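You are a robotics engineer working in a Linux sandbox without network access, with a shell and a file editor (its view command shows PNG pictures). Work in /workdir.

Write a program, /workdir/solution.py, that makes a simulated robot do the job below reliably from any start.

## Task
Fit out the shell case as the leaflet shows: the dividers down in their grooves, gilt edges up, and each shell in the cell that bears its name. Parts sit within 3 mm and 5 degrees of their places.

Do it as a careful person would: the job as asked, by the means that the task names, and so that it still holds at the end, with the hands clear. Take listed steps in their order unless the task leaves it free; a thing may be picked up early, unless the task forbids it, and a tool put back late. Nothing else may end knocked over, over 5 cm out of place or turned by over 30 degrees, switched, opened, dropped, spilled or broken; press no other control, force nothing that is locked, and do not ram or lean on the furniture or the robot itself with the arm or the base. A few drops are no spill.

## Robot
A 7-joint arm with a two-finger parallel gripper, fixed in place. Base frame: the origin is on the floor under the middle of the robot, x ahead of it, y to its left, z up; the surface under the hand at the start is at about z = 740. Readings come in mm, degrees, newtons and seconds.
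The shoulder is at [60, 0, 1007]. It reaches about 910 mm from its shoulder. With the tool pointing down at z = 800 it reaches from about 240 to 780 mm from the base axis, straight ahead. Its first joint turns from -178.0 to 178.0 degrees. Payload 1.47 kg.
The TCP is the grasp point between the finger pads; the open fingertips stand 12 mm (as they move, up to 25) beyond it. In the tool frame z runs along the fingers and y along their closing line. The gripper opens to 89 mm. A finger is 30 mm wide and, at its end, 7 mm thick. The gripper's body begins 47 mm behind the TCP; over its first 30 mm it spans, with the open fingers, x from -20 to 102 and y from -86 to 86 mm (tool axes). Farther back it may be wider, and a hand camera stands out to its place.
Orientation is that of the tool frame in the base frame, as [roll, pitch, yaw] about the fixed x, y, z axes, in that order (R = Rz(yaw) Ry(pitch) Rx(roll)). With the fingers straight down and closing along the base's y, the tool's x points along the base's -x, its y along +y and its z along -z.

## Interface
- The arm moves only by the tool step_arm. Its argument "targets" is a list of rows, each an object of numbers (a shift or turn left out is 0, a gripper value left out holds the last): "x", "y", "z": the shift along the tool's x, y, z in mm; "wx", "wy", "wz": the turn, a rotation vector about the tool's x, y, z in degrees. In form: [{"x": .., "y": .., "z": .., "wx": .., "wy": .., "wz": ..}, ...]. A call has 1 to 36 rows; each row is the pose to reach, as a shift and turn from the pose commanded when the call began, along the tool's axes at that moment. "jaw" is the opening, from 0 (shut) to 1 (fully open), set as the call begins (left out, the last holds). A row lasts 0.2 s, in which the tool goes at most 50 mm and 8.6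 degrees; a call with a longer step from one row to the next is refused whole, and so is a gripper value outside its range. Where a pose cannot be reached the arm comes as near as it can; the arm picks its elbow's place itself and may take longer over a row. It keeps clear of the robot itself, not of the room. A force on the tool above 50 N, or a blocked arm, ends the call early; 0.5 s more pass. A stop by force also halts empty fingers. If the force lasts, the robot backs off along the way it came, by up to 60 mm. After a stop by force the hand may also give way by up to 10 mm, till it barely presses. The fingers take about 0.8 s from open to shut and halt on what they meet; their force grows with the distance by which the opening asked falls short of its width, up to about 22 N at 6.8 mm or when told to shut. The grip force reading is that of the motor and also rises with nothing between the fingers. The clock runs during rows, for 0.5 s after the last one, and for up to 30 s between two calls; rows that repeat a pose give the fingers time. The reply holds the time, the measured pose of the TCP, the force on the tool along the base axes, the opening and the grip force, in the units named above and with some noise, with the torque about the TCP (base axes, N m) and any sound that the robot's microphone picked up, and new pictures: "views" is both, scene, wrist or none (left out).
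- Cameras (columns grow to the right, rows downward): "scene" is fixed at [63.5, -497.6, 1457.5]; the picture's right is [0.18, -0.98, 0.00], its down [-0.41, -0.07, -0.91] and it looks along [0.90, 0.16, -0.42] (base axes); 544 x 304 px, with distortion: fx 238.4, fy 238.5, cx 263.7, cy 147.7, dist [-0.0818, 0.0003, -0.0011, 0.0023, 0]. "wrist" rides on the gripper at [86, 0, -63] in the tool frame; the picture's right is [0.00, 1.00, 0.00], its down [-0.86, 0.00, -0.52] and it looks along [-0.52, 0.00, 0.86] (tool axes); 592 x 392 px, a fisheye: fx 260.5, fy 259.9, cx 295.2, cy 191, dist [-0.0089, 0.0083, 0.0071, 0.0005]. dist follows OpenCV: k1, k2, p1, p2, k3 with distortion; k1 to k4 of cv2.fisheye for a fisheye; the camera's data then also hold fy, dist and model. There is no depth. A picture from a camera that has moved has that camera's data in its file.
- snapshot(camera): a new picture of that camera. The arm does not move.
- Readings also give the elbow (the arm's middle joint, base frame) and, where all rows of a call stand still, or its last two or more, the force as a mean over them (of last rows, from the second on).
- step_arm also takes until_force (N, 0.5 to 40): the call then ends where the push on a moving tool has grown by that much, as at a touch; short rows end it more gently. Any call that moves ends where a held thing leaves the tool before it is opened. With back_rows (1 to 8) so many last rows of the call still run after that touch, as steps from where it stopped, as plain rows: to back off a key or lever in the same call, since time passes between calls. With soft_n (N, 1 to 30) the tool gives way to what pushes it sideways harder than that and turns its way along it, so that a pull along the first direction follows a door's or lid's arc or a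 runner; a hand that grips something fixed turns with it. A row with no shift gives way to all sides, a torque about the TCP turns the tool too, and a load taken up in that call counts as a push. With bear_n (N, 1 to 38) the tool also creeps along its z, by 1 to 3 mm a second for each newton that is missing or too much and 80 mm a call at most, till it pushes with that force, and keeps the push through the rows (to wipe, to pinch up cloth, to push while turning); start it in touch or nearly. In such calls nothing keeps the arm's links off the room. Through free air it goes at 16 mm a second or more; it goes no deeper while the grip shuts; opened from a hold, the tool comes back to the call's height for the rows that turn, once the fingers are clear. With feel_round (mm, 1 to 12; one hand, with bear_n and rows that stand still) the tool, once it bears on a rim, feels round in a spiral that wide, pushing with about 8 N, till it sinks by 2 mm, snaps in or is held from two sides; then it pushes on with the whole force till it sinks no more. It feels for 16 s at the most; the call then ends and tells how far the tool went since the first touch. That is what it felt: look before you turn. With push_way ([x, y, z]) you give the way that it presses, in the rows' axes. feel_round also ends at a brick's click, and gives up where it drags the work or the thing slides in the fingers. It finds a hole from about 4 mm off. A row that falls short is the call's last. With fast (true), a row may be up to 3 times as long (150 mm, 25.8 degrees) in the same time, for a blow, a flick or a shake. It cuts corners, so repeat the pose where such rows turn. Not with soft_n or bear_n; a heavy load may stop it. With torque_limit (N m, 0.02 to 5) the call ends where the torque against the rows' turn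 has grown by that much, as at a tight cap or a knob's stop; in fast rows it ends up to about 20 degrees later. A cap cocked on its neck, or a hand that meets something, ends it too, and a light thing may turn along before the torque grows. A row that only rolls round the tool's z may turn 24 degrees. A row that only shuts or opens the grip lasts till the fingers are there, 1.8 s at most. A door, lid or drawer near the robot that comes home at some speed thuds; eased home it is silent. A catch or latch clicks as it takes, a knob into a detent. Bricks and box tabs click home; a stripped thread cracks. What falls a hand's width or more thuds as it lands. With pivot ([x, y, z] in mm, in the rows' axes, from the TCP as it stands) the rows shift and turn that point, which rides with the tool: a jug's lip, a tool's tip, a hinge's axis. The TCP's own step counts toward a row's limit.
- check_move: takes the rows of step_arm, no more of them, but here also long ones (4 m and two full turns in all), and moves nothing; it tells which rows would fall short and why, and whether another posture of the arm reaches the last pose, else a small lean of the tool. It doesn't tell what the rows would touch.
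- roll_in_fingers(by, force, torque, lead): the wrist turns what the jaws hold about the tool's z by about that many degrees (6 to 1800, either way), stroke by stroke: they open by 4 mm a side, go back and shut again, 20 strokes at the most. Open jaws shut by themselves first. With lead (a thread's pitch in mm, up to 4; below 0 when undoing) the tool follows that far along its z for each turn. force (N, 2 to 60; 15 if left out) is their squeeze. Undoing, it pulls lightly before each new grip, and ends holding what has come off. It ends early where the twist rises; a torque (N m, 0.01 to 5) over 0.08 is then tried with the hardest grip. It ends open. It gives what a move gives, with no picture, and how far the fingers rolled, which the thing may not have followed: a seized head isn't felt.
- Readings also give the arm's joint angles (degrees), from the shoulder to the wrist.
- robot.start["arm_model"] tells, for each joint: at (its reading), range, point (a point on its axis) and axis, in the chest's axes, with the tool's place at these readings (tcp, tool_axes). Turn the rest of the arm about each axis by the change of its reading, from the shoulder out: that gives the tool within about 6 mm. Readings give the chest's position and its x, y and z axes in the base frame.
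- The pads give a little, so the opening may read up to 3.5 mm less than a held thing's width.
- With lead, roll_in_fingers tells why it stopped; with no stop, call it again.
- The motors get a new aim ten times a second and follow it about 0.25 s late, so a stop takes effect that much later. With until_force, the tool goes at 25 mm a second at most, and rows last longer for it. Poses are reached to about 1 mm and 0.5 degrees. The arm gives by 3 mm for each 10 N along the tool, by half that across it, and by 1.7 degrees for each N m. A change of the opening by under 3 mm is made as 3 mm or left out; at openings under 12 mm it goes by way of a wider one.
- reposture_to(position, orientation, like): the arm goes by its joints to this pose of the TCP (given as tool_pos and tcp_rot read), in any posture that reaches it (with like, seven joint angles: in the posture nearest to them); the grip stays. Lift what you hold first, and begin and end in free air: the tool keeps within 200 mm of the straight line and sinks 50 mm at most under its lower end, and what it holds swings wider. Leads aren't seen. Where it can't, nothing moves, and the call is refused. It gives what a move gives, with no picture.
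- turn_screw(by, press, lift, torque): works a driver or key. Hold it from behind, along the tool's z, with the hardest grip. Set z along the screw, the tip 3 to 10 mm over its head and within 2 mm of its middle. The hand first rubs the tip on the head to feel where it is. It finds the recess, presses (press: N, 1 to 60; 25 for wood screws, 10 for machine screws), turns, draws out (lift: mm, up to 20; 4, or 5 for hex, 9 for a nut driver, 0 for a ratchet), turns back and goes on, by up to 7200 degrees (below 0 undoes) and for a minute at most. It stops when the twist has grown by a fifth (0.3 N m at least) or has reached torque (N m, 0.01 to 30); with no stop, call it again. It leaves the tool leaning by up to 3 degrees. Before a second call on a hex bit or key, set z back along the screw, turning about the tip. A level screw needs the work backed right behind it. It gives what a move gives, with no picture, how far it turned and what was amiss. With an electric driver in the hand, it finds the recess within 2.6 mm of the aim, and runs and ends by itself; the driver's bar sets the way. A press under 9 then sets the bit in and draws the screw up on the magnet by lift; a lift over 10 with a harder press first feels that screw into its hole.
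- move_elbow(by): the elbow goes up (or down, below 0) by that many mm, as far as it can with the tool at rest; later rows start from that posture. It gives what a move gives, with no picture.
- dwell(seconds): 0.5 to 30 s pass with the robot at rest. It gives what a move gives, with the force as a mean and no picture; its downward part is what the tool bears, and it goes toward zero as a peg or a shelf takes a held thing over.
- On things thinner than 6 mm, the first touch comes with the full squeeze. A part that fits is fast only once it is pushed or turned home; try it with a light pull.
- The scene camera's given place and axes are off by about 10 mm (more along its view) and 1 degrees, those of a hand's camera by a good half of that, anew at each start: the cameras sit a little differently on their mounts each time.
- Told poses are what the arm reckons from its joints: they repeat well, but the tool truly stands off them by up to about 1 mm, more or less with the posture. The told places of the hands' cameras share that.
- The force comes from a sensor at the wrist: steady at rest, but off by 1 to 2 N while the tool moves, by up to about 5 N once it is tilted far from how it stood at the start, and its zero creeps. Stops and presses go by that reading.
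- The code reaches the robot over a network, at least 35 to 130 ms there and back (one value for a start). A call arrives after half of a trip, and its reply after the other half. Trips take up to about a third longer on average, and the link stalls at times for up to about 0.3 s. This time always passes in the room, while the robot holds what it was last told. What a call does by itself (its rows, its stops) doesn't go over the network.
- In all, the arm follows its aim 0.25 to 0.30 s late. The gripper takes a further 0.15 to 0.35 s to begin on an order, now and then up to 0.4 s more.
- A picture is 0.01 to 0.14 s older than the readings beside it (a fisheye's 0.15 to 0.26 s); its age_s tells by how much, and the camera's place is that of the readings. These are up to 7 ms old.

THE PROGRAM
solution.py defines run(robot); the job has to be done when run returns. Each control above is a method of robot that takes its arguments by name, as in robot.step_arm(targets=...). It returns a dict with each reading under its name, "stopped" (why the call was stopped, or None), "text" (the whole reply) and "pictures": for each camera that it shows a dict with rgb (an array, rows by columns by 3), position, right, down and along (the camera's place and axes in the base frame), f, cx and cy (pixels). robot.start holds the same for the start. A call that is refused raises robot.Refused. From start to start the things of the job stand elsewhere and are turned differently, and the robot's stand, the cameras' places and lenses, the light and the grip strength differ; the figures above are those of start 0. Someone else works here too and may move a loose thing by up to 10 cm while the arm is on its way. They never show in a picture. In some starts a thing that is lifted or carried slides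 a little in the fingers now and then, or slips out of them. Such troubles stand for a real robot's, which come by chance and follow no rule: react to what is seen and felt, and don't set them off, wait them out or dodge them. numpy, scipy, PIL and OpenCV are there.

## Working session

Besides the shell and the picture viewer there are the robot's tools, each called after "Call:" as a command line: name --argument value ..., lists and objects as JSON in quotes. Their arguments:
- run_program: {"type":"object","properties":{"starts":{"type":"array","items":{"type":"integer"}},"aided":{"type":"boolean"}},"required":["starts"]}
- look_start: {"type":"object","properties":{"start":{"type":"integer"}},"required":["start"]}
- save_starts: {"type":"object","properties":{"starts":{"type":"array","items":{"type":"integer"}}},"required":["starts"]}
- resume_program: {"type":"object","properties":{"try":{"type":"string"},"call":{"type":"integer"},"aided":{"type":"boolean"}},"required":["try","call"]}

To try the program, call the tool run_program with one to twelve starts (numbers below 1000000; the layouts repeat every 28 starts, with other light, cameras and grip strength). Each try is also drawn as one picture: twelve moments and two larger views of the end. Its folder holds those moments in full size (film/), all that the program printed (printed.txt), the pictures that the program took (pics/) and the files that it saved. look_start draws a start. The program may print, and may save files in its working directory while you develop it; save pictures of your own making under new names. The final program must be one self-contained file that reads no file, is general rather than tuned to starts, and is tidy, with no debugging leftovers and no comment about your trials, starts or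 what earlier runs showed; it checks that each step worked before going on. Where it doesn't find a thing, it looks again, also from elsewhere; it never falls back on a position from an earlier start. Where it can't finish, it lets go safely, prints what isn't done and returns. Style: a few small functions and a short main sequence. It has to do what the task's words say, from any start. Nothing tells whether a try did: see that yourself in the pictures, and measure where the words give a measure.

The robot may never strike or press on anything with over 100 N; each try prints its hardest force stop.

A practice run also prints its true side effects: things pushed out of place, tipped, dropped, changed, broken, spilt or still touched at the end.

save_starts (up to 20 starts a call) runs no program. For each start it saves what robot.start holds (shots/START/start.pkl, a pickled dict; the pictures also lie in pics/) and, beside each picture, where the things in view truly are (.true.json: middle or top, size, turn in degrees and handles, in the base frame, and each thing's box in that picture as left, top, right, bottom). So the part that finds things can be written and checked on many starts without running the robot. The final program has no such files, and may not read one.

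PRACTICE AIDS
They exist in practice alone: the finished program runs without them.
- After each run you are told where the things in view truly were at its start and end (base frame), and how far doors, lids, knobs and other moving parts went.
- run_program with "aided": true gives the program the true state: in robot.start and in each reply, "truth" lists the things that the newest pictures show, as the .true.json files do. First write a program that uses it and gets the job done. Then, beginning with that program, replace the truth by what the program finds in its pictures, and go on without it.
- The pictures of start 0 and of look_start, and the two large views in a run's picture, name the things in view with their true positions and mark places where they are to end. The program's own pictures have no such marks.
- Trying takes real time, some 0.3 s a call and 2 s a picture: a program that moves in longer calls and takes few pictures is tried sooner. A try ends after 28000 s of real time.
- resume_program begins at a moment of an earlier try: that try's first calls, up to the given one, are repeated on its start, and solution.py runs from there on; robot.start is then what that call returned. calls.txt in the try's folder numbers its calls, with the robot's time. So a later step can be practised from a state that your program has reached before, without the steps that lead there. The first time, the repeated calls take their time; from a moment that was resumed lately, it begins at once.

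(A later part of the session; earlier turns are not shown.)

```bash
cd /workdir && wc -l src/*.py && cat src/a_core.py
```

```text
  268 src/a_core.py
  117 src/b_fit.py
  224 src/c_case.py
  237 src/d_div.py
   32 src/dev.py
  118 src/e_shellsee.py
  246 src/f_shellmove.py
   27 src/x_collect.py
   53 src/x_grip.py
   53 src/x_ins.py
   36 src/x_main.py
    7 src/x_up.py
 1418 total
"""Fit out the shell case: long dividers, short dividers, then the nine shells.

Lengths are in mm and angles in degrees. A pose is [x, y, z, yaw, pitch, roll]; for the tool,
yaw is the heading of its camera side, and pitch and roll lean the fingers ahead and to the left.
"""
import itertools

import cv2
import numpy as np
from scipy import ndimage, optimize
from scipy.spatial.transform import Rotation

TABLE = 740.0
SHOULDER = np.array([60.0, 0.0, 1007.0])
FULL_GAP = 89.0
TEAL = np.float32([86, 130, 130])
UP = np.array([0.0, 0.0, 1.0, 0.0, 0.0, 0.0])


class Trouble(Exception):
    """A step did not work as planned."""


# ---------------------------------------------------------------- geometry

def wrap(angle, period=360.0):
    return (angle + period / 2) % period - period / 2


def heading(angle):
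    return np.array([np.cos(np.radians(angle)), np.sin(np.radians(angle))])


def bearing(vector):
    return np.degrees(np.arctan2(vector[1], vector[0]))


def azimuth(point):
    return bearing(point[:2] - SHOULDER[:2])


def distance(a, b):
    return np.hypot(a[0] - b[0], a[1] - b[1])


def unit(vectors):
    return vectors / np.linalg.norm(vectors, axis=-1, keepdims=True)


def pose_of(x, y, z, yaw=0.0, pitch=0.0, roll=0.0):
    return np.array([x, y, z, yaw, pitch, roll], float)


def axes(pose):
    return Rotation.from_euler("ZYX", [pose[3], -pose[4], pose[5]], degrees=True).as_matrix()


def tool_axes(pose):
    return axes(pose) * [1, -1, -1]


def to_world(pose, points):
    return np.asarray(points) @ axes(pose).T + pose[:3]


def to_local(pose, points):
    return (np.asarray(points) - pose[:3]) @ axes(pose)


def compose(a, b):
    """The pose b, given in the frame a, as a pose in the frame that a is given in."""
    yaw, pitch, roll = Rotation.from_matrix(axes(a) @ axes(b)).as_euler("ZYX", degrees=True)
    near = a[3] + b[3]
    return pose_of(*to_world(a, b[:3]), near + wrap(yaw - near), -pitch, roll)


def inverse(pose):
    yaw, pitch, roll = Rotation.from_matrix(axes(pose).T).as_euler("ZYX", degrees=True)
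    return pose_of(*to_local(pose, np.zeros(3)), wrap(yaw + pose[3]) - pose[3], -pitch, roll)


def moved(pose, ahead=0.0, left=0.0, up=0.0, turn=0.0):
    """The pose shifted level along and across its heading, raised and turned."""
    shift = ahead * heading(pose[3]) + left * heading(pose[3] + 90)
    return pose + pose_of(*shift, up, turn)


def turned_about(pose, pivot, angle):
    return compose(pose_of(*pivot[:2], 0, angle), pose - pose_of(*pivot[:2], 0))


def aligned(pose, yaw):
    """The pose, or the same turned end for end, whichever heads nearer to the yaw."""
    return moved(pose, turn=yaw + wrap(pose[3] - yaw, 180) - pose[3])


def unwound(pose):
    """The same tool pose, with the yaw that keeps the last joint nearest to its middle."""
    return pose + pose_of(0, 0, 0, azimuth(pose) + wrap(pose[3] - azimuth(pose)) - pose[3])


def tip_length(gap):
    """How far the fingertips stand beyond the TCP; they swing on links of 55 mm."""
    return np.sqrt(55.0 ** 2 - ((gap - 18) / 2) ** 2) - 29.7


def reachable(pose, spare=0.0):
    """Whether the arm takes this tool pose, elbow up and clear of its limits, with some to spare."""
    frame = tool_axes(pose)
    fingers = frame[:, 2]
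    flange = pose[:3] - 247 * fingers - SHOULDER
    forearm = unit(flange)
    for _ in range(4):
        offset = unit(forearm - (forearm @ fingers) * fingers)
        wrist = flange - 76 * offset
        span, out = np.linalg.norm(wrist), np.hypot(*wrist[:2])
        bend = np.arccos(np.clip((span ** 2 + 351.2 ** 2 - 297.7 ** 2) / (702.4 * span), -1, 1))
        slope = np.arctan2(wrist[2], out) - bend - np.radians(12.7)
        forearm = np.r_[wrist[:2] / out * np.cos(slope), np.sin(slope)]
    near = azimuth(pose) - pose[3]
    last_joint = near + wrap(-bearing(offset @ frame) - near)
    return (span < 642 - spare and out > 115 + spare and abs(last_joint) < 162
            and forearm @ fingers < np.cos(np.radians(14 + spare)) and offset @ flange > 0)


# ---------------------------------------------------------------- pictures

def balanced(rgb):
    """The picture with its exposure and colour cast evened out on the teal table."""
    red, green, blue = rgb.transpose(2, 0, 1)
    table = (green > 40) & (green > 1.2 * red) & (np.abs(blue - green) < 0.14 * green)
    return rgb * TEAL / np.median(rgb[table], axis=0) if table.sum() > 2000 else rgb


class View:
    """A picture of the hand camera; mount is the camera's shift and turn from its told place."""

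    def __init__(self, reply, tool, mount):
        self.data = reply["pictures"]["wrist"]
        self.rgb = balanced(self.data["rgb"].astype(np.float32))
        self.tool, self.gap = tool, reply["finger_gap"]
        told = np.array([self.data[key] for key in ("right", "down", "along")]).T
        self.told = Rotation.from_matrix(told).as_matrix()
        self.remount(mount)

    def remount(self, mount):
        self.mount = mount
        self.position = self.data["position"] + self.told @ mount[:3]
        self.frame = self.told @ Rotation.from_rotvec(mount[3:], degrees=True).as_matrix()
        return self

    def project(self, points):
        local = (points - self.position) @ self.frame
        radius = np.hypot(local[..., 0], local[..., 1]) + 1e-9
        angle = np.arctan2(radius, local[..., 2])
        scale = angle * np.polyval([*self.data["dist"][::-1], 1], angle ** 2) / radius
        focal, middle = [self.data["f"], self.data["fy"]], [self.data["cx"], self.data["cy"]]
        return local[..., :2] * scale[..., None] * focal + middle

    def sees(self, points):
        """Which points lie inside the picture and not behind the hand."""
        pixels = self.project(points)
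        height, width = self.rgb.shape[:2]
        inside = (pixels[..., 1] > 3) & (pixels[..., 1] < height - 45)
        inside &= np.hypot(pixels[..., 0] - width / 2, pixels[..., 1] - height / 2) < 0.47 * width
        eye = to_local(self.tool, self.position)
        ray = to_local(self.tool, points) - eye
        for front in (17.0, -17.0):
            hit = eye + ray * ((front - eye[0]) / np.minimum(ray[..., :1], -1e-6))
            side, above_tip = np.abs(hit[..., 1]) - self.gap / 2, hit[..., 2] + tip_length(self.gap)
            inside &= ~((above_tip > -3) & (side > -5) & (side < np.where(above_tip > 36, 60, 16)))
        return inside

    def colours(self, points):
        return sample(self.rgb, self.project(points))


def sample(image, pixels):
    pixels = pixels.astype(np.float32)
    return cv2.remap(image, pixels[..., 0], pixels[..., 1], cv2.INTER_LINEAR)


def grid(pose, half_x, half_y, step):
    """A raster of points in the pose's plane; columns run along its x, rows along its y."""
    x, y = np.meshgrid(np.arange(-half_x, half_x + step / 2, step),
                       np.arange(-half_y, half_y + step / 2, step))
    return to_world(pose, np.dstack([x, y, 0 * x]))


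# ---------------------------------------------------------------- the arm

def measured_pose(reply):
    frame = Rotation.from_euler("xyz", reply["tcp_rot"], degrees=True).as_matrix() * [1, -1, -1]
    yaw, pitch, roll = Rotation.from_matrix(frame).as_euler("ZYX", degrees=True)
    near = azimuth(np.array(reply["tool_pos"])) - reply["joint angles"][6]
    return pose_of(*reply["tool_pos"], near + wrap(yaw - near), -pitch, roll)


class Arm:
    """Moves the middle of the jaws to poses in the base frame.

    Aim is the pose last commanded, and jaws is where their middle truly is, seen from the TCP.
    """

    def __init__(self, robot):
        self.robot, self.reply = robot, robot.start
        self.mount, self.jaws = np.zeros(6), np.zeros(6)
        self.aim = self.pose

    @property
    def pose(self):
        return compose(measured_pose(self.reply), self.jaws)

    @property
    def gap(self):
        return self.reply["finger_gap"]

    @property
    def holding(self):
        return self.gap > 3 and self.reply["grip_force"] > 8

    def centre_jaws(self, left):
        """Take note that the middle of the jaws lies this far to the left of where it was thought."""
        shift = pose_of(0, left, 0)
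        self.jaws, self.aim = self.jaws + shift, compose(self.aim, shift)

    def follow(self, poses, **options):
        """Run the poses as the rows of one call. True if the call was stopped early."""
        start, rows = compose(self.aim, -self.jaws), []
        frame = tool_axes(start)
        for pose in poses:
            turn = Rotation.from_matrix(frame.T @ tool_axes(pose)).as_rotvec(degrees=True)
            shift = (compose(pose, -self.jaws) - start)[:3] @ frame
            rows.append(dict(zip(("x", "y", "z", "wx", "wy", "wz"), np.r_[shift, turn].tolist())))
        self.reply = self.robot.step_arm(targets=rows, **options)
        stopped = self.reply["stopped"] is not None
        way = np.concatenate([np.linspace(*row, 50) for row in zip([self.aim, *poses], poses)])
        self.aim = way[np.linalg.norm(way - self.pose, axis=1).argmin() if stopped else -1]
        if np.any(np.abs(self.pose - self.aim) > [6, 6, 6, 3, 3, 3]):
            self.aim, stopped = self.pose, True
        return stopped

    def slide(self, goal, step=40.0, **options):
        """Go straight to the goal, by at most step a row. True if stopped on the way."""
        change = goal - self.aim
        count = max(np.linalg.norm(change[:3]) / step, np.abs(change[3:]).sum() / 8, 1)
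        poses = np.linspace(self.aim, goal, int(np.ceil(count)) + 1)[1:]
        return any(self.follow(poses[i:i + 20], **options) for i in range(0, len(poses), 20))

    def go(self, goal, step=40.0, **options):
        if self.slide(goal, step, **options):
            raise Trouble(f"the arm stopped on its way: {self.reply['stopped']}")

    def feel_down(self, goal, beyond, force=3.0):
        """Come down on the goal, or up to beyond it. Gives how far over it something was met."""
        for height, step in ((5, 3), (-beyond, 1.5)):
            if self.aim[2] > goal[2] + height:
                if self.slide(goal + height * UP, step, until_force=force):
                    break
        return self.pose[2] - goal[2]

    def open_to(self, gap, pose=None):
        poses = [self.aim if pose is None else pose] * 2
        self.follow(poses, jaw=float(np.clip(gap / FULL_GAP, 0, 1)))

    def look(self):
        self.follow([self.aim] * 2, views="wrist")
        return View(self.reply, self.pose, self.mount)
```

```bash
cd /workdir && cat src/b_fit.py src/c_case.py
```

```text
# ---------------------------------------------------------------- finding things by colour

def tint(rgb):
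    """Red over green, blue over green and brightness, all as logarithms."""
    red, green, blue = np.moveaxis(np.log(rgb + 12), -1, 0)
    return np.stack([red - green, blue - green, (red + green + blue) / 3], axis=-1)


def paint(usual, spread):
    """A function that tells how like this tint a colour is, from 0 to 1."""
    return lambda rgb: np.exp(-0.5 * np.sum(((tint(rgb) - usual) / spread) ** 2, axis=-1))


CLOTH = paint((-0.38, 0.00, 4.8), (0.12, 0.08, 1.0))
FELT = paint((-0.37, 0.29, 4.8), (0.16, 0.11, 1.0))
ROSEWOOD = paint((0.42, -0.15, 4.2), (0.22, 0.12, 0.7))
PAPER = paint((-0.03, -0.02, 5.3), (0.10, 0.08, 0.5))


def gold(rgb):
    return np.clip((np.minimum(rgb[..., 0], rgb[..., 1]) - rgb[..., 2] - 40) / 50, 0, 1)


def patch(half_x, half_y, x=0.0, y=0.0, step=2.0):
    return grid(pose_of(x, y, 0), half_x, half_y, step).reshape(-1, 3)


def border(half_x, half_y):
    return np.concatenate([patch(half_x, 0, y=side * half_y) for side in (-1, 1)]
                          + [patch(0, half_y, x=side * half_x) for side in (-1, 1)])


def search(view, pattern, area, half, step, turns, allowed=None):
    """Where in the area a pattern of (paint, weight, spots) shows best; gives score and pose."""
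    margin = int(max(np.linalg.norm(spots, axis=1).max() for *_, spots in pattern) / step) + 1
    points = grid(area, half[0] + margin * step, half[1] + margin * step, step)
    colours, seen = view.colours(points), view.sees(points)
    maps = {like: np.float32(like(colours) * seen) for like in {part[0] for part in pattern}}
    middles = points[margin:-margin, margin:-margin]
    wanted = 1 if allowed is None else allowed(middles)
    found = []
    for turn in turns:
        kernels = {like: np.zeros((2 * margin + 1,) * 2, np.float32) for like in maps}
        for like, weight, spots in pattern:
            cells = np.rint(to_world(pose_of(0, 0, 0, turn), spots) / step).astype(int) + margin
            np.add.at(kernels[like], (cells[:, 1], cells[:, 0]), weight / len(spots))
        scores = wanted * sum(cv2.matchTemplate(maps[p], kernels[p], cv2.TM_CCORR) for p in maps)
        best = np.unravel_index(scores.argmax(), scores.shape)
        found.append((scores[best], pose_of(*middles[best], area[3] + turn)))
    return best_of(found)


def best_of(scored):
    return max(scored, key=lambda item: item[0])


# ---------------------------------------------------------------- measuring things by their edges

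def edge(start, end, across, channel, spacing=4.0):
    """Rows of [point, direction, across, channel]; the colour channel rises across the edge."""
    start, end = np.array(start, float), np.array(end, float)
    points = np.linspace(start, end, max(int(np.linalg.norm(end - start) / spacing) + 1, 3))
    return np.array([[point, unit(end - start), across, channel] for point in points])


def trace(view, pose, edges, reach):
    """Look within reach (pixels) of each edge point; gives edges, pixels found and normals."""
    points = to_world(pose, edges[:, 0])
    pixels = view.project(points)
    along, across = (view.project(points + edges[:, i] @ axes(pose).T) - pixels for i in (1, 2))
    normals = unit(along)[:, ::-1] * [1, -1]
    normals *= np.sign(np.sum(normals * across, axis=1, keepdims=True))
    steps = np.arange(-reach - 3, reach + 3.1, 0.5)
    lines = pixels[:, None] + normals[:, None] * steps[:, None]
    profiles = np.einsum("nkc,nc->nk", sample(view.rgb, lines), edges[:, 3])
    rise = ndimage.gaussian_filter1d(profiles, 1.8, order=1)[:, 5:-5]
    peak = rise[:, 1:-1].argmax(axis=1) + 1
    before, top, after = (rise[np.arange(len(peak)), peak + i] for i in (-1, 0, 1))
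    found = view.sees(points) & (top > 1.2) & (top >= np.maximum(before, after))
    shift = steps[peak + 5] + 0.25 * (before - after) / np.minimum(before - 2 * top + after, -1e-6)
    return edges[found], (pixels + normals * shift[:, None])[found], normals[found]


def fit(views, model, pose, freedom, reaches=(14, 6, 3), loose_mount=False):
    """Fit the model's edges to the views; gives the share that fits, and the pose.

    Freedom is how far each value of the pose may be off, along the pose's own axes. The share is
    the smaller of those for edges that face along x and along y.
    """
    scale = np.r_[freedom, np.array([6, 6, 8, 1, 1, 1]) * loose_mount]
    mount, change = views[0].mount, np.zeros(12)

    def placed(change):
        for view in views:
            view.remount(mount + (change * scale)[6:])
        return compose(pose, (change * scale)[:6])

    def misses(place):
        return np.concatenate([
            np.sum((view.project(to_world(place, found[:, 0])) - pixels) * normals, axis=1)
            for view, (found, pixels, normals) in zip(views, traces)])

    def count(edges):
        return np.bincount(np.abs(edges[:, 2, :2]).argmax(axis=1), minlength=2)

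    place = pose
    for reach in reaches:
        edges = [model(to_local(place, view.position)) for view in views]
        traces = [trace(view, place, rows, reach) for view, rows in zip(views, edges)]
        change = optimize.least_squares(lambda c: np.r_[misses(placed(c)) * 6 / reach, c], change,
                                        loss="soft_l1" if reach > 4 else "cauchy", xtol=1e-4).x
        place = placed(change)
    in_view = sum(count(e[view.sees(to_world(place, e[:, 0]))]) for view, e in zip(views, edges))
    fitting = count(np.concatenate([found for found, *_ in traces])[np.abs(misses(place)) < 1])
    return (fitting / np.maximum(in_view, 3)).min(), place


# ---------------------------------------------------------------- the case and the leaflet

RIM, FLOOR = 774.0, 746.7
OUTSIDE, INSIDE = np.array([130.0, 112.0]), np.array([118.0, 100.0])
CELL = np.array([81.0, 69.0])
WHOLE_TABLE = pose_of(560, 80, RIM), (340, 660)
LEVEL = np.array([10, 10, 0, 3, 0, 0])
CASE = [(FELT, 0.4, patch(96, 78, step=6)), (ROSEWOOD, 0.4, border(124, 106)),
        (CLOTH, 0.2, border(146, 128))]
LEAFLET = [(PAPER, 0.6, patch(2, 204, x=6)), (CLOTH, 0.4, patch(4, 204, x=-9)),
           (PAPER, -0.1, patch(2, 8, 6, 224)), (PAPER, -0.1, patch(2, 8, 6, -224))]


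def case_edges(eye):
    """The outline of the case and of its blue floor, as seen from eye (origin on the rim)."""
    edges = []
    for axis, side in itertools.product((0, 1), (-1, 1)):
        out, along = np.eye(3)[axis] * side, np.eye(3)[1 - axis]
        beyond = eye @ out - OUTSIDE[axis]
        for half, height, channel in (
                (OUTSIDE, RIM if beyond < 0 else TABLE, (-1, 1, 0)),
                (INSIDE, FLOOR if beyond < -12 else RIM, (1, 0, -1))):
            middle, span = out * half[axis] + [0, 0, height - RIM], along * (half[1 - axis] - 8)
            edges.append(edge(middle - span, middle + span, out, channel))
    return np.concatenate(edges)


def label_score(view, case):
    """How white the strips are where the names stand, if the case reads this way round."""
    strips = np.stack([patch(100, 3, y=row * CELL[1] + 25) for row in (-1, 0)])
    points = to_world(case - (RIM - FLOOR) * UP, strips)
    return np.sum(PAPER(view.colours(points)) * view.sees(points))


def spot_case(view):
    score, case = search(view, CASE, *WHOLE_TABLE, 5, range(0, 180, 4))
    return case if score > 0.4 else None


def spot_leaflet(view):
    """The middle of the leaflet's lower front edge, heading into the leaflet."""
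    score, foot = search(view, LEAFLET, pose_of(820, 100, TABLE), (150, 450), 3, range(-30, 31, 2))
    return foot if score > 0.72 else None


# ---------------------------------------------------------------- keeping clear

def box(pose, half_x, half_y, height):
    """An obstacle that stands on the table: the pose of its middle, and its half sizes."""
    return pose_of(*pose[:2], TABLE + height / 2, pose[3]), np.array([half_x, half_y, height / 2])


def hand_points(gap):
    """Points on the fingers, their links, the hand's body and its camera, in the tool's frame."""
    tip, inner = -tip_length(gap), gap / 2
    blocks = [(np.linspace(-15, 15, 7), [inner, inner + 7], tip + np.arange(0, 37, 4)),
              ([-9, -3, 3, 9], [inner + 12.5], tip + np.arange(8, 37, 4)),
              ([-15, 0, 15], [inner + 14, inner + 24], [tip + 40]),
              ([-20, 0, 20], [0, inner + 20, inner + 42], [47, 85]),
              ([-40, 40], [0, 40], [80, 160, 240]), ([70, 104], [0, 22], [45, 85]),
              ([-85], [0, 25], [110, 190])]
    half = np.array([point for block in blocks for point in itertools.product(*block)])
    return np.r_[half, half * [1, -1, 1]]


def clearance(pose, gap, obstacles):
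    """How near the hand comes to any of the obstacles; below zero it runs into one."""
    points, nearest = to_world(pose, hand_points(gap)), np.inf
    for middle, half in obstacles:
        beyond = np.abs(to_local(middle, points)) - half
        gaps = np.linalg.norm(np.maximum(beyond, 0), axis=1) + np.minimum(beyond.max(axis=1), 0)
        nearest = min(nearest, gaps.min())
    return nearest


def walls(case, divided=True):
    """The case's walls, and its dividers, as obstacles."""
    lines = [(124, 0, 6, 112), (0, 106, 130, 6), *[(40.5, 0, 3, 100), (0, 34.5, 118, 3)] * divided]
    return [box(moved(case, x * side, y * side), half_x, half_y, RIM - TABLE)
            for x, y, half_x, half_y in lines for side in (-1, 1)]


def leaning_face(foot):
    """The leaflet as an obstacle, with some room to spare."""
    face = compose(foot + pose_of(0, 0, 0, 0, -25), pose_of(90, 0, 150))
    return face, np.array([100.0, 222.0, 170.0])


# ---------------------------------------------------------------- looking around

CRUISE = 850.0
SWERVES = sorted(itertools.product((0, 30, -30, 60, -60, -100, -150), (0, 0.5, 1)),
                 key=lambda swerve: abs(swerve[0]) + 140 * swerve[1])
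STATIONS = [pose_of(*(SHOULDER[:2] + out * heading(way)), z, way, pitch)
            for way, out, z, pitch in ((45, 540, 990, 33), (10, 540, 990, 33), (-25, 540, 990, 33),
                                       (-40, 400, 980, 0), (0, 400, 980, 0), (40, 400, 980, 0))]


class Bench:
    """The arm, and where things were last seen."""

    def __init__(self, robot):
        self.arm = Arm(robot)
        self.case = self.leaflet = self.rack = self.taken_at = None
        self.rack_turn = 0
        self.shells = {}

    def allows(self, pose, gap=FULL_GAP, spare=0.0):
        return reachable(pose, spare) and (
            self.leaflet is None or clearance(pose, gap, [leaning_face(self.leaflet)]) > 0)

    def route(self, start, goal):
        """Poses by way of which the tool crosses over: straight, swerving, or leaning less."""
        steps = np.linspace(0, 1, 6)[1:, None]
        for spare, (out, upright), part in itertools.product((8, 0), SWERVES, (0.25, 0)):
            vias = [start + t * (goal - start) for t in (part, 1 - part)]
            vias = [via + pose_of(*out * heading(azimuth(via)), 2 * upright * via[4], 0,
                                  -upright * via[4]) for via in vias]
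            legs = [(start, vias[0], 0), (*vias, spare), (goal, vias[1], 0)]
            if all(self.allows(pose, self.arm.gap, margin)
                   for a, b, margin in legs for pose in a + steps * (b - a)):
                return vias if out or upright else []
        return []

    def travel(self, goal, height):
        """Rise to the height, cross over, and go on to the goal."""
        arm = self.arm
        ends = [np.r_[p[:2], max(p[2], height), p[3:]] for p in (arm.aim, goal)]
        for pose in (ends[0], *self.route(*ends), ends[1], goal):
            if np.abs(pose - arm.aim).max() > 0.05:
                arm.go(pose)
        arm.aim = arm.aim + 0.3 * (arm.pose - arm.aim)

    def look_from(self, pose):
        self.travel(pose, CRUISE)
        return self.arm.look()

    def look_down(self, target, height, pitches=(25, 33, 15, 5), yaws=None):
        """Look with the camera at this height straight over the target, or as near as it gets."""
        yaws = azimuth(target) + np.array([0, 40, -40, 80, -80]) if yaws is None else yaws
        for back, yaw, pitch in itertools.product(range(0, 301, 20), yaws, pitches):
            pose = unwound(pose_of(*target[:2], TABLE + height, yaw, pitch))
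            pose[:3] -= axes(pose) @ [86, 0, 63] + np.r_[back * heading(azimuth(target)), 0]
            if pose[2] > RIM + 35 and self.allows(pose):
                return self.look_from(pose)
        raise Trouble("there is no place to look from")

    def seek(self, what, spot, near=None, views=()):
        """Try spot on the views at hand, from over the last known place, then from all around."""
        close = (self.look_down(near, 260) for _ in range(near is not None))
        for view in itertools.chain(views, close, map(self.look_from, STATIONS)):
            found = spot(view)
            if found is not None:
                return found
        raise Trouble(f"{what} is not to be seen")


def calibrate(bench):
    """Look at the case from all sides, for its place and the true mounting of the camera."""
    for _ in range(4):
        rough = bench.seek("the case", spot_case, bench.case, [bench.look_down(bench.case, 250)])
        views = [bench.look_down(rough, 250)]
        for turn, height, back in ((-120, 900, 10), (-120, 835, 25), (0, 835, 25), (0, 920, 0),
                                   (120, 900, 10), (120, 835, 25)):
            pose = moved(pose_of(*rough[:2], height, azimuth(rough) + turn), -back)
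            if bench.allows(pose):
                views.append(bench.look_from(pose))
        share, case = fit(views, case_edges, rough, LEVEL, (20, 10, 5, 3), loose_mount=True)
        bench.case = max((case, moved(case, turn=180)), key=lambda c: label_score(views[0], c))
        if share > 0.8:
            bench.arm.mount = views[0].mount
            return
    raise Trouble("the case cannot be measured")


def sees_case(bench, view):
    """Measure the case anew in this view. False if it is not where it was."""
    share, case = fit([view], case_edges, bench.case, LEVEL)
    if share > 0.5:
        bench.case = case
    return share > 0.5


def find_case(bench):
    """Look down on the case and measure it, wherever it stands now."""
    for _ in range(3):
        view = bench.look_down(bench.case, 230)
        if sees_case(bench, view):
            return view
        bench.case = aligned(bench.seek("the case", spot_case, bench.case, [view]), bench.case[3])
    raise Trouble("the case cannot be measured")


def in_case(case, points, margin=0):
    return np.all(np.abs(to_local(case, points)[..., :2]) < OUTSIDE + margin, axis=-1)


def close_on(bench, gap, what):
    """Close the fingers to this gap, and check that they hold something."""
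    bench.taken_at = bench.arm.aim
    bench.arm.open_to(gap)
    if not bench.arm.holding:
        raise Trouble(f"the fingers did not get {what}")


def withdraw(arm):
    arm.slide(np.r_[arm.aim[:2], max(arm.aim[2], RIM + 40), arm.aim[3:]], 12)


def let_go(bench):
    """Set down whatever is held where it was taken from, and lift the hand clear."""
    arm = bench.arm
    try:
        if arm.holding:
            if distance(arm.aim, bench.taken_at) > 3:
                bench.travel(bench.taken_at + 50 * UP, CRUISE)
            arm.feel_down(bench.taken_at, 2)
    except Trouble:
        arm.feel_down(np.r_[arm.aim[:2], TABLE, arm.aim[3:]], 0)
    if arm.holding:
        arm.open_to(arm.gap + 5)
    withdraw(arm)
```

```bash
cd /workdir && cat src/d_div.py src/e_shellsee.py
```

```text
# ---------------------------------------------------------------- the dividers

HALF_LENGTH = {"long": 122.5, "short": 104.5}
GROOVES = [("long", pose_of(0, 34.5, 0)), ("long", pose_of(0, -34.5, 0)),
           ("short", pose_of(40.5, 0, 0, 90)), ("short", pose_of(-40.5, 0, 0, 90))]
GILT = (0.5, 0.5, -1)
DIVIDER_GAP, SLOT_PITCH = 28.0, 48.0


def divider_pattern(kind):
    half = HALF_LENGTH[kind]
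    pattern = [(gold, 0.6, patch(half, 0))]
    for side in (-1, 1):
        pattern += [(gold, -0.3, patch(half, 0, y=9 * side)),
                    (gold, 0.2, patch(6, 0, x=(half - 9) * side)),
                    (gold, -0.2, patch(6, 1, x=(half + 10) * side))]
    return pattern


def divider_edges(kind):
    """The outline of the gilt edge, which the notches cut into three on a long divider."""
    half = HALF_LENGTH[kind]
    edges = []
    for start, end in np.reshape([-half, *[-44, -37, 37, 44] * (kind == "long"), half], (-1, 2)):
        edges += [edge((start + 3, y, 0), (end - 3, y, 0), (0, -y / 3, 0), GILT) for y in (-3, 3)]
        edges += [edge((x, -1, 0), (x, 1, 0), (inward, 0, 0), GILT)
                  for x, inward in ((start, 1), (end, -1))]
    return lambda eye: np.concatenate(edges)


def measure_divider(view, kind, near):
    """The pose of the middle of the gilt edge, if a divider of this kind stands near there."""
    score, rough = search(view, divider_pattern(kind), near, (30, 12), 1.5, np.arange(-3, 3.1, 0.75))
    for start in (rough, near) * int(score > 0.25):
        share, pose = fit([view], divider_edges(kind), start, LEVEL, (8, 5, 3))
        if share > 0.7:
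            return pose
    return None


def spot_rack(view, case):
    """Roughly the pose of one of the dividers that stand outside the case."""
    score, line = search(view, divider_pattern("short"), *WHOLE_TABLE, 3, range(0, 180, 2),
                         lambda points: ~in_case(case, points))
    return line if score > 0.35 else None


def racked_dividers(bench, count):
    """The kinds and poses of the dividers in the rack, from the nearest to the farthest."""
    found = []
    for height in (240, 290, 200):
        line = bench.seek("the rack", lambda view: spot_rack(view, bench.case), bench.rack)
        view, found = bench.look_down(line, height), []
        line = search(view, divider_pattern("short"), line, (30, 24), 2, range(-8, 9))[1]
        for slot in range(-3, 4):
            for kind in HALF_LENGTH:
                pose = measure_divider(view, kind, moved(line, left=SLOT_PITCH * slot))
                if pose is not None and not in_case(bench.case, pose[:3]):
                    found.append((kind, pose))
                    break
        if len(found) >= count:
            break
    if found:
        bench.rack = np.mean([pose for _, pose in found], axis=0)
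    return sorted(found, key=lambda item: distance(item[1], SHOULDER))


def divider_grips():
    """Tool poses in a divider's frame, the handiest first."""
    grips = []
    for offset, pitch in itertools.product((13, 6, 0, -8, -20, -30, -45, -60), range(0, 41, 5)):
        lean = pose_of(offset, 0, -23 if offset > -50 else -17, 0, pitch)
        grip = compose(lean + 15 * np.sin(np.radians(pitch)) * UP, tip_length(6) * UP)
        grips.append((abs(pitch - 24) + abs(offset - 13 + pitch / 3), grip))
    return [grip for _, grip in sorted(grips, key=lambda item: item[0])]


def gripping_pose(bench, divider, grip, obstacles=()):
    """A tool pose that holds the divider so, from either end, with room to lift it; or None."""
    poses = [unwound(compose(moved(divider, turn=turn), grip)) for turn in (0, 180)]
    for pose in sorted(poses, key=lambda pose: abs(pose[3] - azimuth(pose))):
        if bench.allows(pose) and bench.allows(pose + 60 * UP) and clearance(pose, 14, obstacles) > 2:
            return pose
    return None


def seating_pose(bench, kind, groove, grip):
    around = walls(bench.case, False) + walls(bench.case)[6:] * (kind == "short")
    return gripping_pose(bench, compose(bench.case, groove), grip, around)


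def plan_divider(bench, kind, divider, groove):
    """A grip that suits both where the divider stands and its groove; or None."""
    return next((grip for grip in divider_grips() if gripping_pose(bench, divider, grip) is not None
                 and seating_pose(bench, kind, groove, grip) is not None), None)


def grip_divider(bench, kind, divider, grip, pose):
    """Measure the divider once more from just over the tool pose, and take hold of it."""
    arm = bench.arm
    arm.open_to(50)
    divider = measure_divider(bench.look_from(pose + 60 * UP), kind, divider)
    if divider is None:
        raise Trouble(f"the {kind} divider is no longer where it was")
    pose = compose(aligned(divider, pose[3]), grip)
    arm.open_to(DIVIDER_GAP)
    arm.go(pose + 30 * UP)
    arm.go(pose, 3, until_force=5)
    close_on(bench, 0, f"the {kind} divider")


def turn_rack(bench, handle, angles):
    """Turn the rack on the spot, by the first of the angles that suits, holding a short divider."""
    side = np.sign(to_local(handle, bench.rack_middle[:3])[1])
    middle = moved(handle, left=1.5 * SLOT_PITCH * side)
    for angle, grip in itertools.product(angles, divider_grips()):
        start = gripping_pose(bench, handle, grip)
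        turns = np.linspace(0, angle, 20)
        if start is not None and all(bench.allows(turned_about(start, middle, t)) for t in turns):
            grip_divider(bench, "short", handle, grip, start)
            stopped = bench.arm.follow([turned_about(bench.arm.aim, middle, t) for t in turns[1:]],
                                       until_force=12)
            bench.rack_turn += bench.arm.aim[3] - bench.taken_at[3]
            bench.arm.open_to(DIVIDER_GAP)
            withdraw(bench.arm)
            if not stopped:
                return
            break
    raise Trouble("the rack cannot be turned")


def fetch_divider(bench, kind, groove, left):
    """Take the farthest divider of this kind out of the rack, which holds so many; gives the grip.

    A rack that is partly out of reach is turned, and turned back before the last one is taken.
    """
    for _ in range(4):
        racked = racked_dividers(bench, left)
        divider = next((pose for name, pose in racked[::-1] if name == kind), None)
        if divider is None:
            raise Trouble(f"there is no {kind} divider in the rack")
        if len(racked) == len(GROOVES):
            bench.rack_middle = bench.rack
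        grip = plan_divider(bench, kind, divider, groove)
        if len(racked) == 1 and abs(bench.rack_turn) > 8:
            turn_rack(bench, divider, [-bench.rack_turn])
        elif grip is None:
            turn_rack(bench, racked[0][1], [
                angle for angle in sorted(range(-90, 91, 10), key=abs)[1:] if all(
                    plan_divider(bench, name, turned_about(pose, bench.rack_middle, angle * share),
                                 groove) is not None
                    for name, pose in racked for share in (0.65, 1))])
        else:
            grip_divider(bench, kind, divider, grip, gripping_pose(bench, divider, grip))
            return grip
    raise Trouble(f"the {kind} divider is out of reach")


def aim_divider(bench, kind, groove, grip):
    """Bring the held divider just over its groove; gives the tool pose that seats it."""
    arm, held = bench.arm, inverse(grip)
    for _ in range(3):
        pose = seating_pose(bench, kind, groove, grip)
        if pose is None:
            break
        bench.travel(pose + 45 * UP, RIM + 55)
        view = arm.look()
        if not sees_case(bench, view):
            find_case(bench)
            continue
        divider = fit([view], divider_edges(kind), compose(view.tool, held), [4, 2, 0, 1, 0, 0],
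                      (10, 5, 3))[1]
        held = compose(inverse(view.tool), divider)
        dbg('held', compose(grip, held), arm.gap)
        arm.centre_jaws(held[1])
        held[1] = 0
        pose = compose(aligned(compose(bench.case, groove), pose[3]), inverse(held))
        arm.go(pose + 33 * UP, 10)
        return pose
    raise Trouble(f"the {kind} divider cannot be brought over its groove")


def lower_divider(arm, seat):
    """Lower the divider into its groove, trying a little to each side where it catches."""
    for shift in ((0, 0), (0, 0), (0, 0.8), (0, -0.8), (1.2, 0), (-1.2, 0), (1.2, 0.8), (-1.2, -0.8),
                  (1.2, -0.8), (-1.2, 0.8), (0, 1.6), (0, -1.6), (2.5, 0), (-2.5, 0)):
        pose = moved(seat, *shift)
        arm.slide(pose + (min(arm.aim[2] - seat[2], 33)) * UP)
        height = arm.feel_down(pose, 1.5, 5)
        dbg('  lower', shift, round(height, 1), arm.reply['force'], arm.reply['ft_torque'])
        if not arm.holding:
            break
        if height < 5:
            return
        arm.slide(arm.aim + 2 * UP)
    raise Trouble("the divider does not go into its groove")


def pressed_home(bench, kind, groove):
    """Press on the gilt edge with shut fingers. True if it is level with the rim."""
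    arm = bench.arm
    seats = (seating_pose(bench, kind, groove, grip) for grip in divider_grips())
    seat = next((seat for seat in seats if seat is not None), None)
    if seat is None:
        raise Trouble(f"the {kind} divider is out of reach in the case")
    touch = seat + (RIM - to_world(seat, [-15, 0, -tip_length(0)])[2]) * UP
    arm.open_to(0)
    bench.travel(touch + 15 * UP, CRUISE)
    height = arm.feel_down(touch, 5, 8)
    withdraw(arm)
    dbg('pressed', round(height, 1))
    return abs(height) < 2


def fit_divider(bench, index):
    """Set a divider into its groove, until it is seen and felt to be down in it."""
    kind, groove = GROOVES[index]
    arm = bench.arm
    for _ in range(4):
        arm.open_to(FULL_GAP)
        divider = measure_divider(find_case(bench), kind, compose(bench.case, groove))
        if divider is None:
            grip = fetch_divider(bench, kind, groove, len(GROOVES) - index)
        elif distance(divider, compose(bench.case, groove)) < 2.5 and pressed_home(bench, kind, groove):
            dbg('seated', compose(inverse(compose(bench.case, groove)), divider))
            return
        else:
            grip = plan_divider(bench, kind, divider, groove)
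            grip_divider(bench, kind, divider, grip, gripping_pose(bench, divider, grip))
        arm.go(arm.aim + 15 * UP, 5)
        arm.go(arm.aim + 35 * UP, 15)
        lower_divider(arm, aim_divider(bench, kind, groove, grip))
        arm.open_to(14)
        withdraw(arm)
    raise Trouble(f"the {kind} divider is not down in its groove")


# ---------------------------------------------------------------- the shells

def arc(half_x, half_y, angles, x=0.0, y=0.0):
    return heading(np.array(angles)).T * [half_x, half_y] + [x, y]


def mirrored(*half):
    return np.r_[half, np.array(half[::-1]) * [1, -1]]


def fivefold(*points):
    return np.concatenate([np.array(points) @ [heading(a), heading(a + 90)] for a in range(0, 360, 72)])


class Shell:
    """A kind of shell, in the frame in which the leaflet shows it.

    Level is the height of its outline. Where the outline fits in several turns, the light marks
    (or dark ones, with a contrast of -1) tell them apart.
    """

    def __init__(self, name, cell, colour, height, level, outline, turns=1, marks=(), contrast=1):
        self.name, self.cell, self.height, self.level = name, CELL * cell, height, level
        self.turns, self.marks, self.contrast = turns, np.array(marks), contrast
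        self.colour = np.float32(colour)
        ring = np.r_[outline, outline[:1]]
        along = np.r_[0, np.cumsum(np.linalg.norm(np.diff(ring, axis=0), axis=1))]
        steps = np.linspace(0, along[-1], 72, endpoint=False)
        self.outline = np.c_[tuple(np.interp(steps, along, ring[:, i]) for i in (0, 1)) + (0 * steps,)]
        self.inward = unit(np.cross(UP[:3], np.gradient(self.outline, axis=0)))
        self.inward *= -np.sign(np.sum(self.inward * self.outline))
        length, width = np.ptp(self.outline[:, :2], axis=0)
        self.slender, self.wide = length > 1.3 * width, width > 48
        self.hover = min(level - 3.5, 2.5) if level > 3 else -0.8
        self.paint = paint(tint(self.colour), (0.12 + 0.2 * (name == "starfish"), 0.13, 0.6))

    def pattern(self, like):
        body = np.concatenate([self.outline * size for size in (0.3, 0.55, 0.7, 0.85)])
        return [(like, 1, body), (like, -0.7, self.outline - 4 * self.inward)]

    def against(self, ground):
        """A function that tells the shell (1) from this ground (0), in light or shadow."""
        way = unit(self.colour - (self.colour @ unit(ground)) * unit(ground))
        full = min(0.7 * unit(self.colour) @ way, 0.28)
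        return lambda rgb: np.clip(rgb @ way / (np.linalg.norm(rgb, axis=-1) + 20) / full, 0, 1)


ROUND = range(0, 360, 10)
SHELLS = [
    Shell("scallop", (-1, 1), (220, 148, 160), 15, 2, mirrored(
        (24.3, 14.7), (18, 15), (15.3, 13), (2, 27.3), (-6, 26.8), (-13.7, 23.3), (-20.2, 16.3),
        (-23.7, 8), (-24.5, 1))[:, ::-1]),
    Shell("whelk", (0, 1), (205, 142, 80), 27, 13, mirrored(
        (-29.3, 0.7), (-12, 6.7), (3.5, 14), (12.5, 15), (16, 11), (20, 10), (29.3, 0.5))),
    Shell("cockle", (1, 1), (165, 149, 111), 19, 3, arc(21.9, 23.9, ROUND), 360, np.concatenate(
        [arc(21.7 * f, 23.7 * f, range(3, 360, 12), y=14.5 * (1 - f)) for f in (0.6, 0.7, 0.8, 0.9)])),
    Shell("cowrie", (-1, 0), (88, 58, 44), 20, 8, mirrored(
        (-23.7, 3), (-21, 8.5), (-15.3, 12.7), (-7, 15.3), (2, 15), (13.3, 12), (19.3, 8), (23.8, 2)),
        2, [(-20, 5.5), (9, 9.5), (9, 0), (-16, 7), (14.5, 7.5), (-2, 7), (-8.5, -2), (19, -3.5)]),
    Shell("starfish", (0, 0), (155, 42, 32), 14, 3, fivefold((21.3, -4), (27.5, 0), (21.3, 4), (10.2, 7.4)),
          5, [(-14.6, 12.2), (15, 0.4), (4.8, -8.6), (-13.2, 6.2), (8.8, -2), (-0.8, 8.6), (9.2, -17.2)]),
    Shell("moon snail", (1, 0), (160, 176, 190), 21, 6, arc(19.9, 19.9, ROUND), 360, np.r_[
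        arc(16.2, 16.2, range(86, 168, 4)), arc(11, 11, range(232, 360, 8), x=2)], -1),
    Shell("turret", (-1, -1), (210, 203, 128), 18, 9, mirrored(
        (-31.5, 1), (-30.3, 3.3), (-26.5, 5.3), (-23.5, 9.3), (-20.5, 10.3), (18, 3.5), (31.5, 0.7))),
    Shell("urchin", (0, -1), (135, 172, 128), 22, 8, arc(20.9, 20.9, ROUND), 360, np.r_[
        fivefold(*np.concatenate([arc(r, r, (3, 21)) for r in (11, 14, 17)])),
        [(15.5, 11.6), (-0.7, -19.6), (19.1, -3.8), (1.7, 8.4), (-5.3, -18), (12.5, -7.4),
         (-15.3, -7.6), (7.5, 12.4)]]),
    Shell("olive", (1, -1), (122, 100, 165), 20, 10, mirrored(
        (-25.8, 1), (-24.3, 3.7), (-16.7, 8), (-3.5, 10.5), (8, 11), (15.7, 9), (18.5, 5), (25.8, 0.5))),
]


def settle(view, shell, solid, pose):
    """Lay the outline evenly on the edge of the solid patch; gives the share that fits, and pose."""
    soft = cv2.GaussianBlur(solid(view.colours(grid(pose, 44, 44, 0.5))), (0, 0), 2.6)

    def misses(change):
        places = (to_world(pose_of(*change[:2], 0, change[2]), shell.outline)[:, 1::-1] + 44) * 2
        return np.r_[ndimage.map_coordinates(soft, places.T, order=1) - 0.6 - change[3], change / 50]

    best = optimize.least_squares(misses, np.zeros(4), loss="cauchy", f_scale=0.12)
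    even = (np.abs(best.fun[:-4]) < 0.17).mean() * (abs(best.x[3]) < 0.23)
    return even, moved(pose, *best.x[:2], turn=best.x[2])


def turn_by_marks(view, shell, pose):
    """Of the turns that the outline allows, the one in which the shell's marks show best."""
    shade = np.log(view.colours(grid(pose, 32, 32, 0.25))[..., 1] + 12)
    detail = cv2.GaussianBlur(shade, (0, 0), 1.5) - cv2.GaussianBlur(shade, (0, 0), 8)
    turns = np.arange(0, 360, 360 / shell.turns)
    marks = np.stack([shell.marks @ [heading(turn), heading(turn + 90)] for turn in turns])
    scores = [shell.contrast * sample(detail, (marks + shift[:2] + 32) * 4).mean(axis=1)
              for shift in patch(1, 1, step=0.5)]
    return moved(pose, turn=turns[np.max(scores, axis=0).argmax()])


def measure_shell(view, shell, near, reach=16):
    """The shell's pose, if it lies near there; near is at the height of what it lies on."""
    score, pose = search(view, shell.pattern(shell.paint), near + shell.level * UP, (reach, reach),
                         2, range(0, 360, 15))
    around = view.colours(grid(pose, 36, 36, 3)).reshape(-1, 3)
    solid = shell.against(np.average(around, axis=0, weights=CLOTH(around) + FELT(around) + 1e-9))
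    rims = [(solid, side, shell.outline + 1.5 * side * shell.inward) for side in (1, -1)]
    pose = search(view, shell.pattern(solid) + rims, pose, (6, 6), 0.5, range(0, 360, 4))[1]
    share, pose = settle(view, shell, solid, pose)
    if shell.turns > 1:
        pose = turn_by_marks(view, shell, pose)
    return score, share, pose - shell.level * UP


def spot_shell(view, shell, allowed=None):
    pattern = shell.pattern(shell.paint) + [(CLOTH, 0.5, border(38, 38))]
    area, half = WHOLE_TABLE
    return search(view, pattern, area - 25 * UP, half, 3, range(0, 360 // shell.turns, 20), allowed)
```

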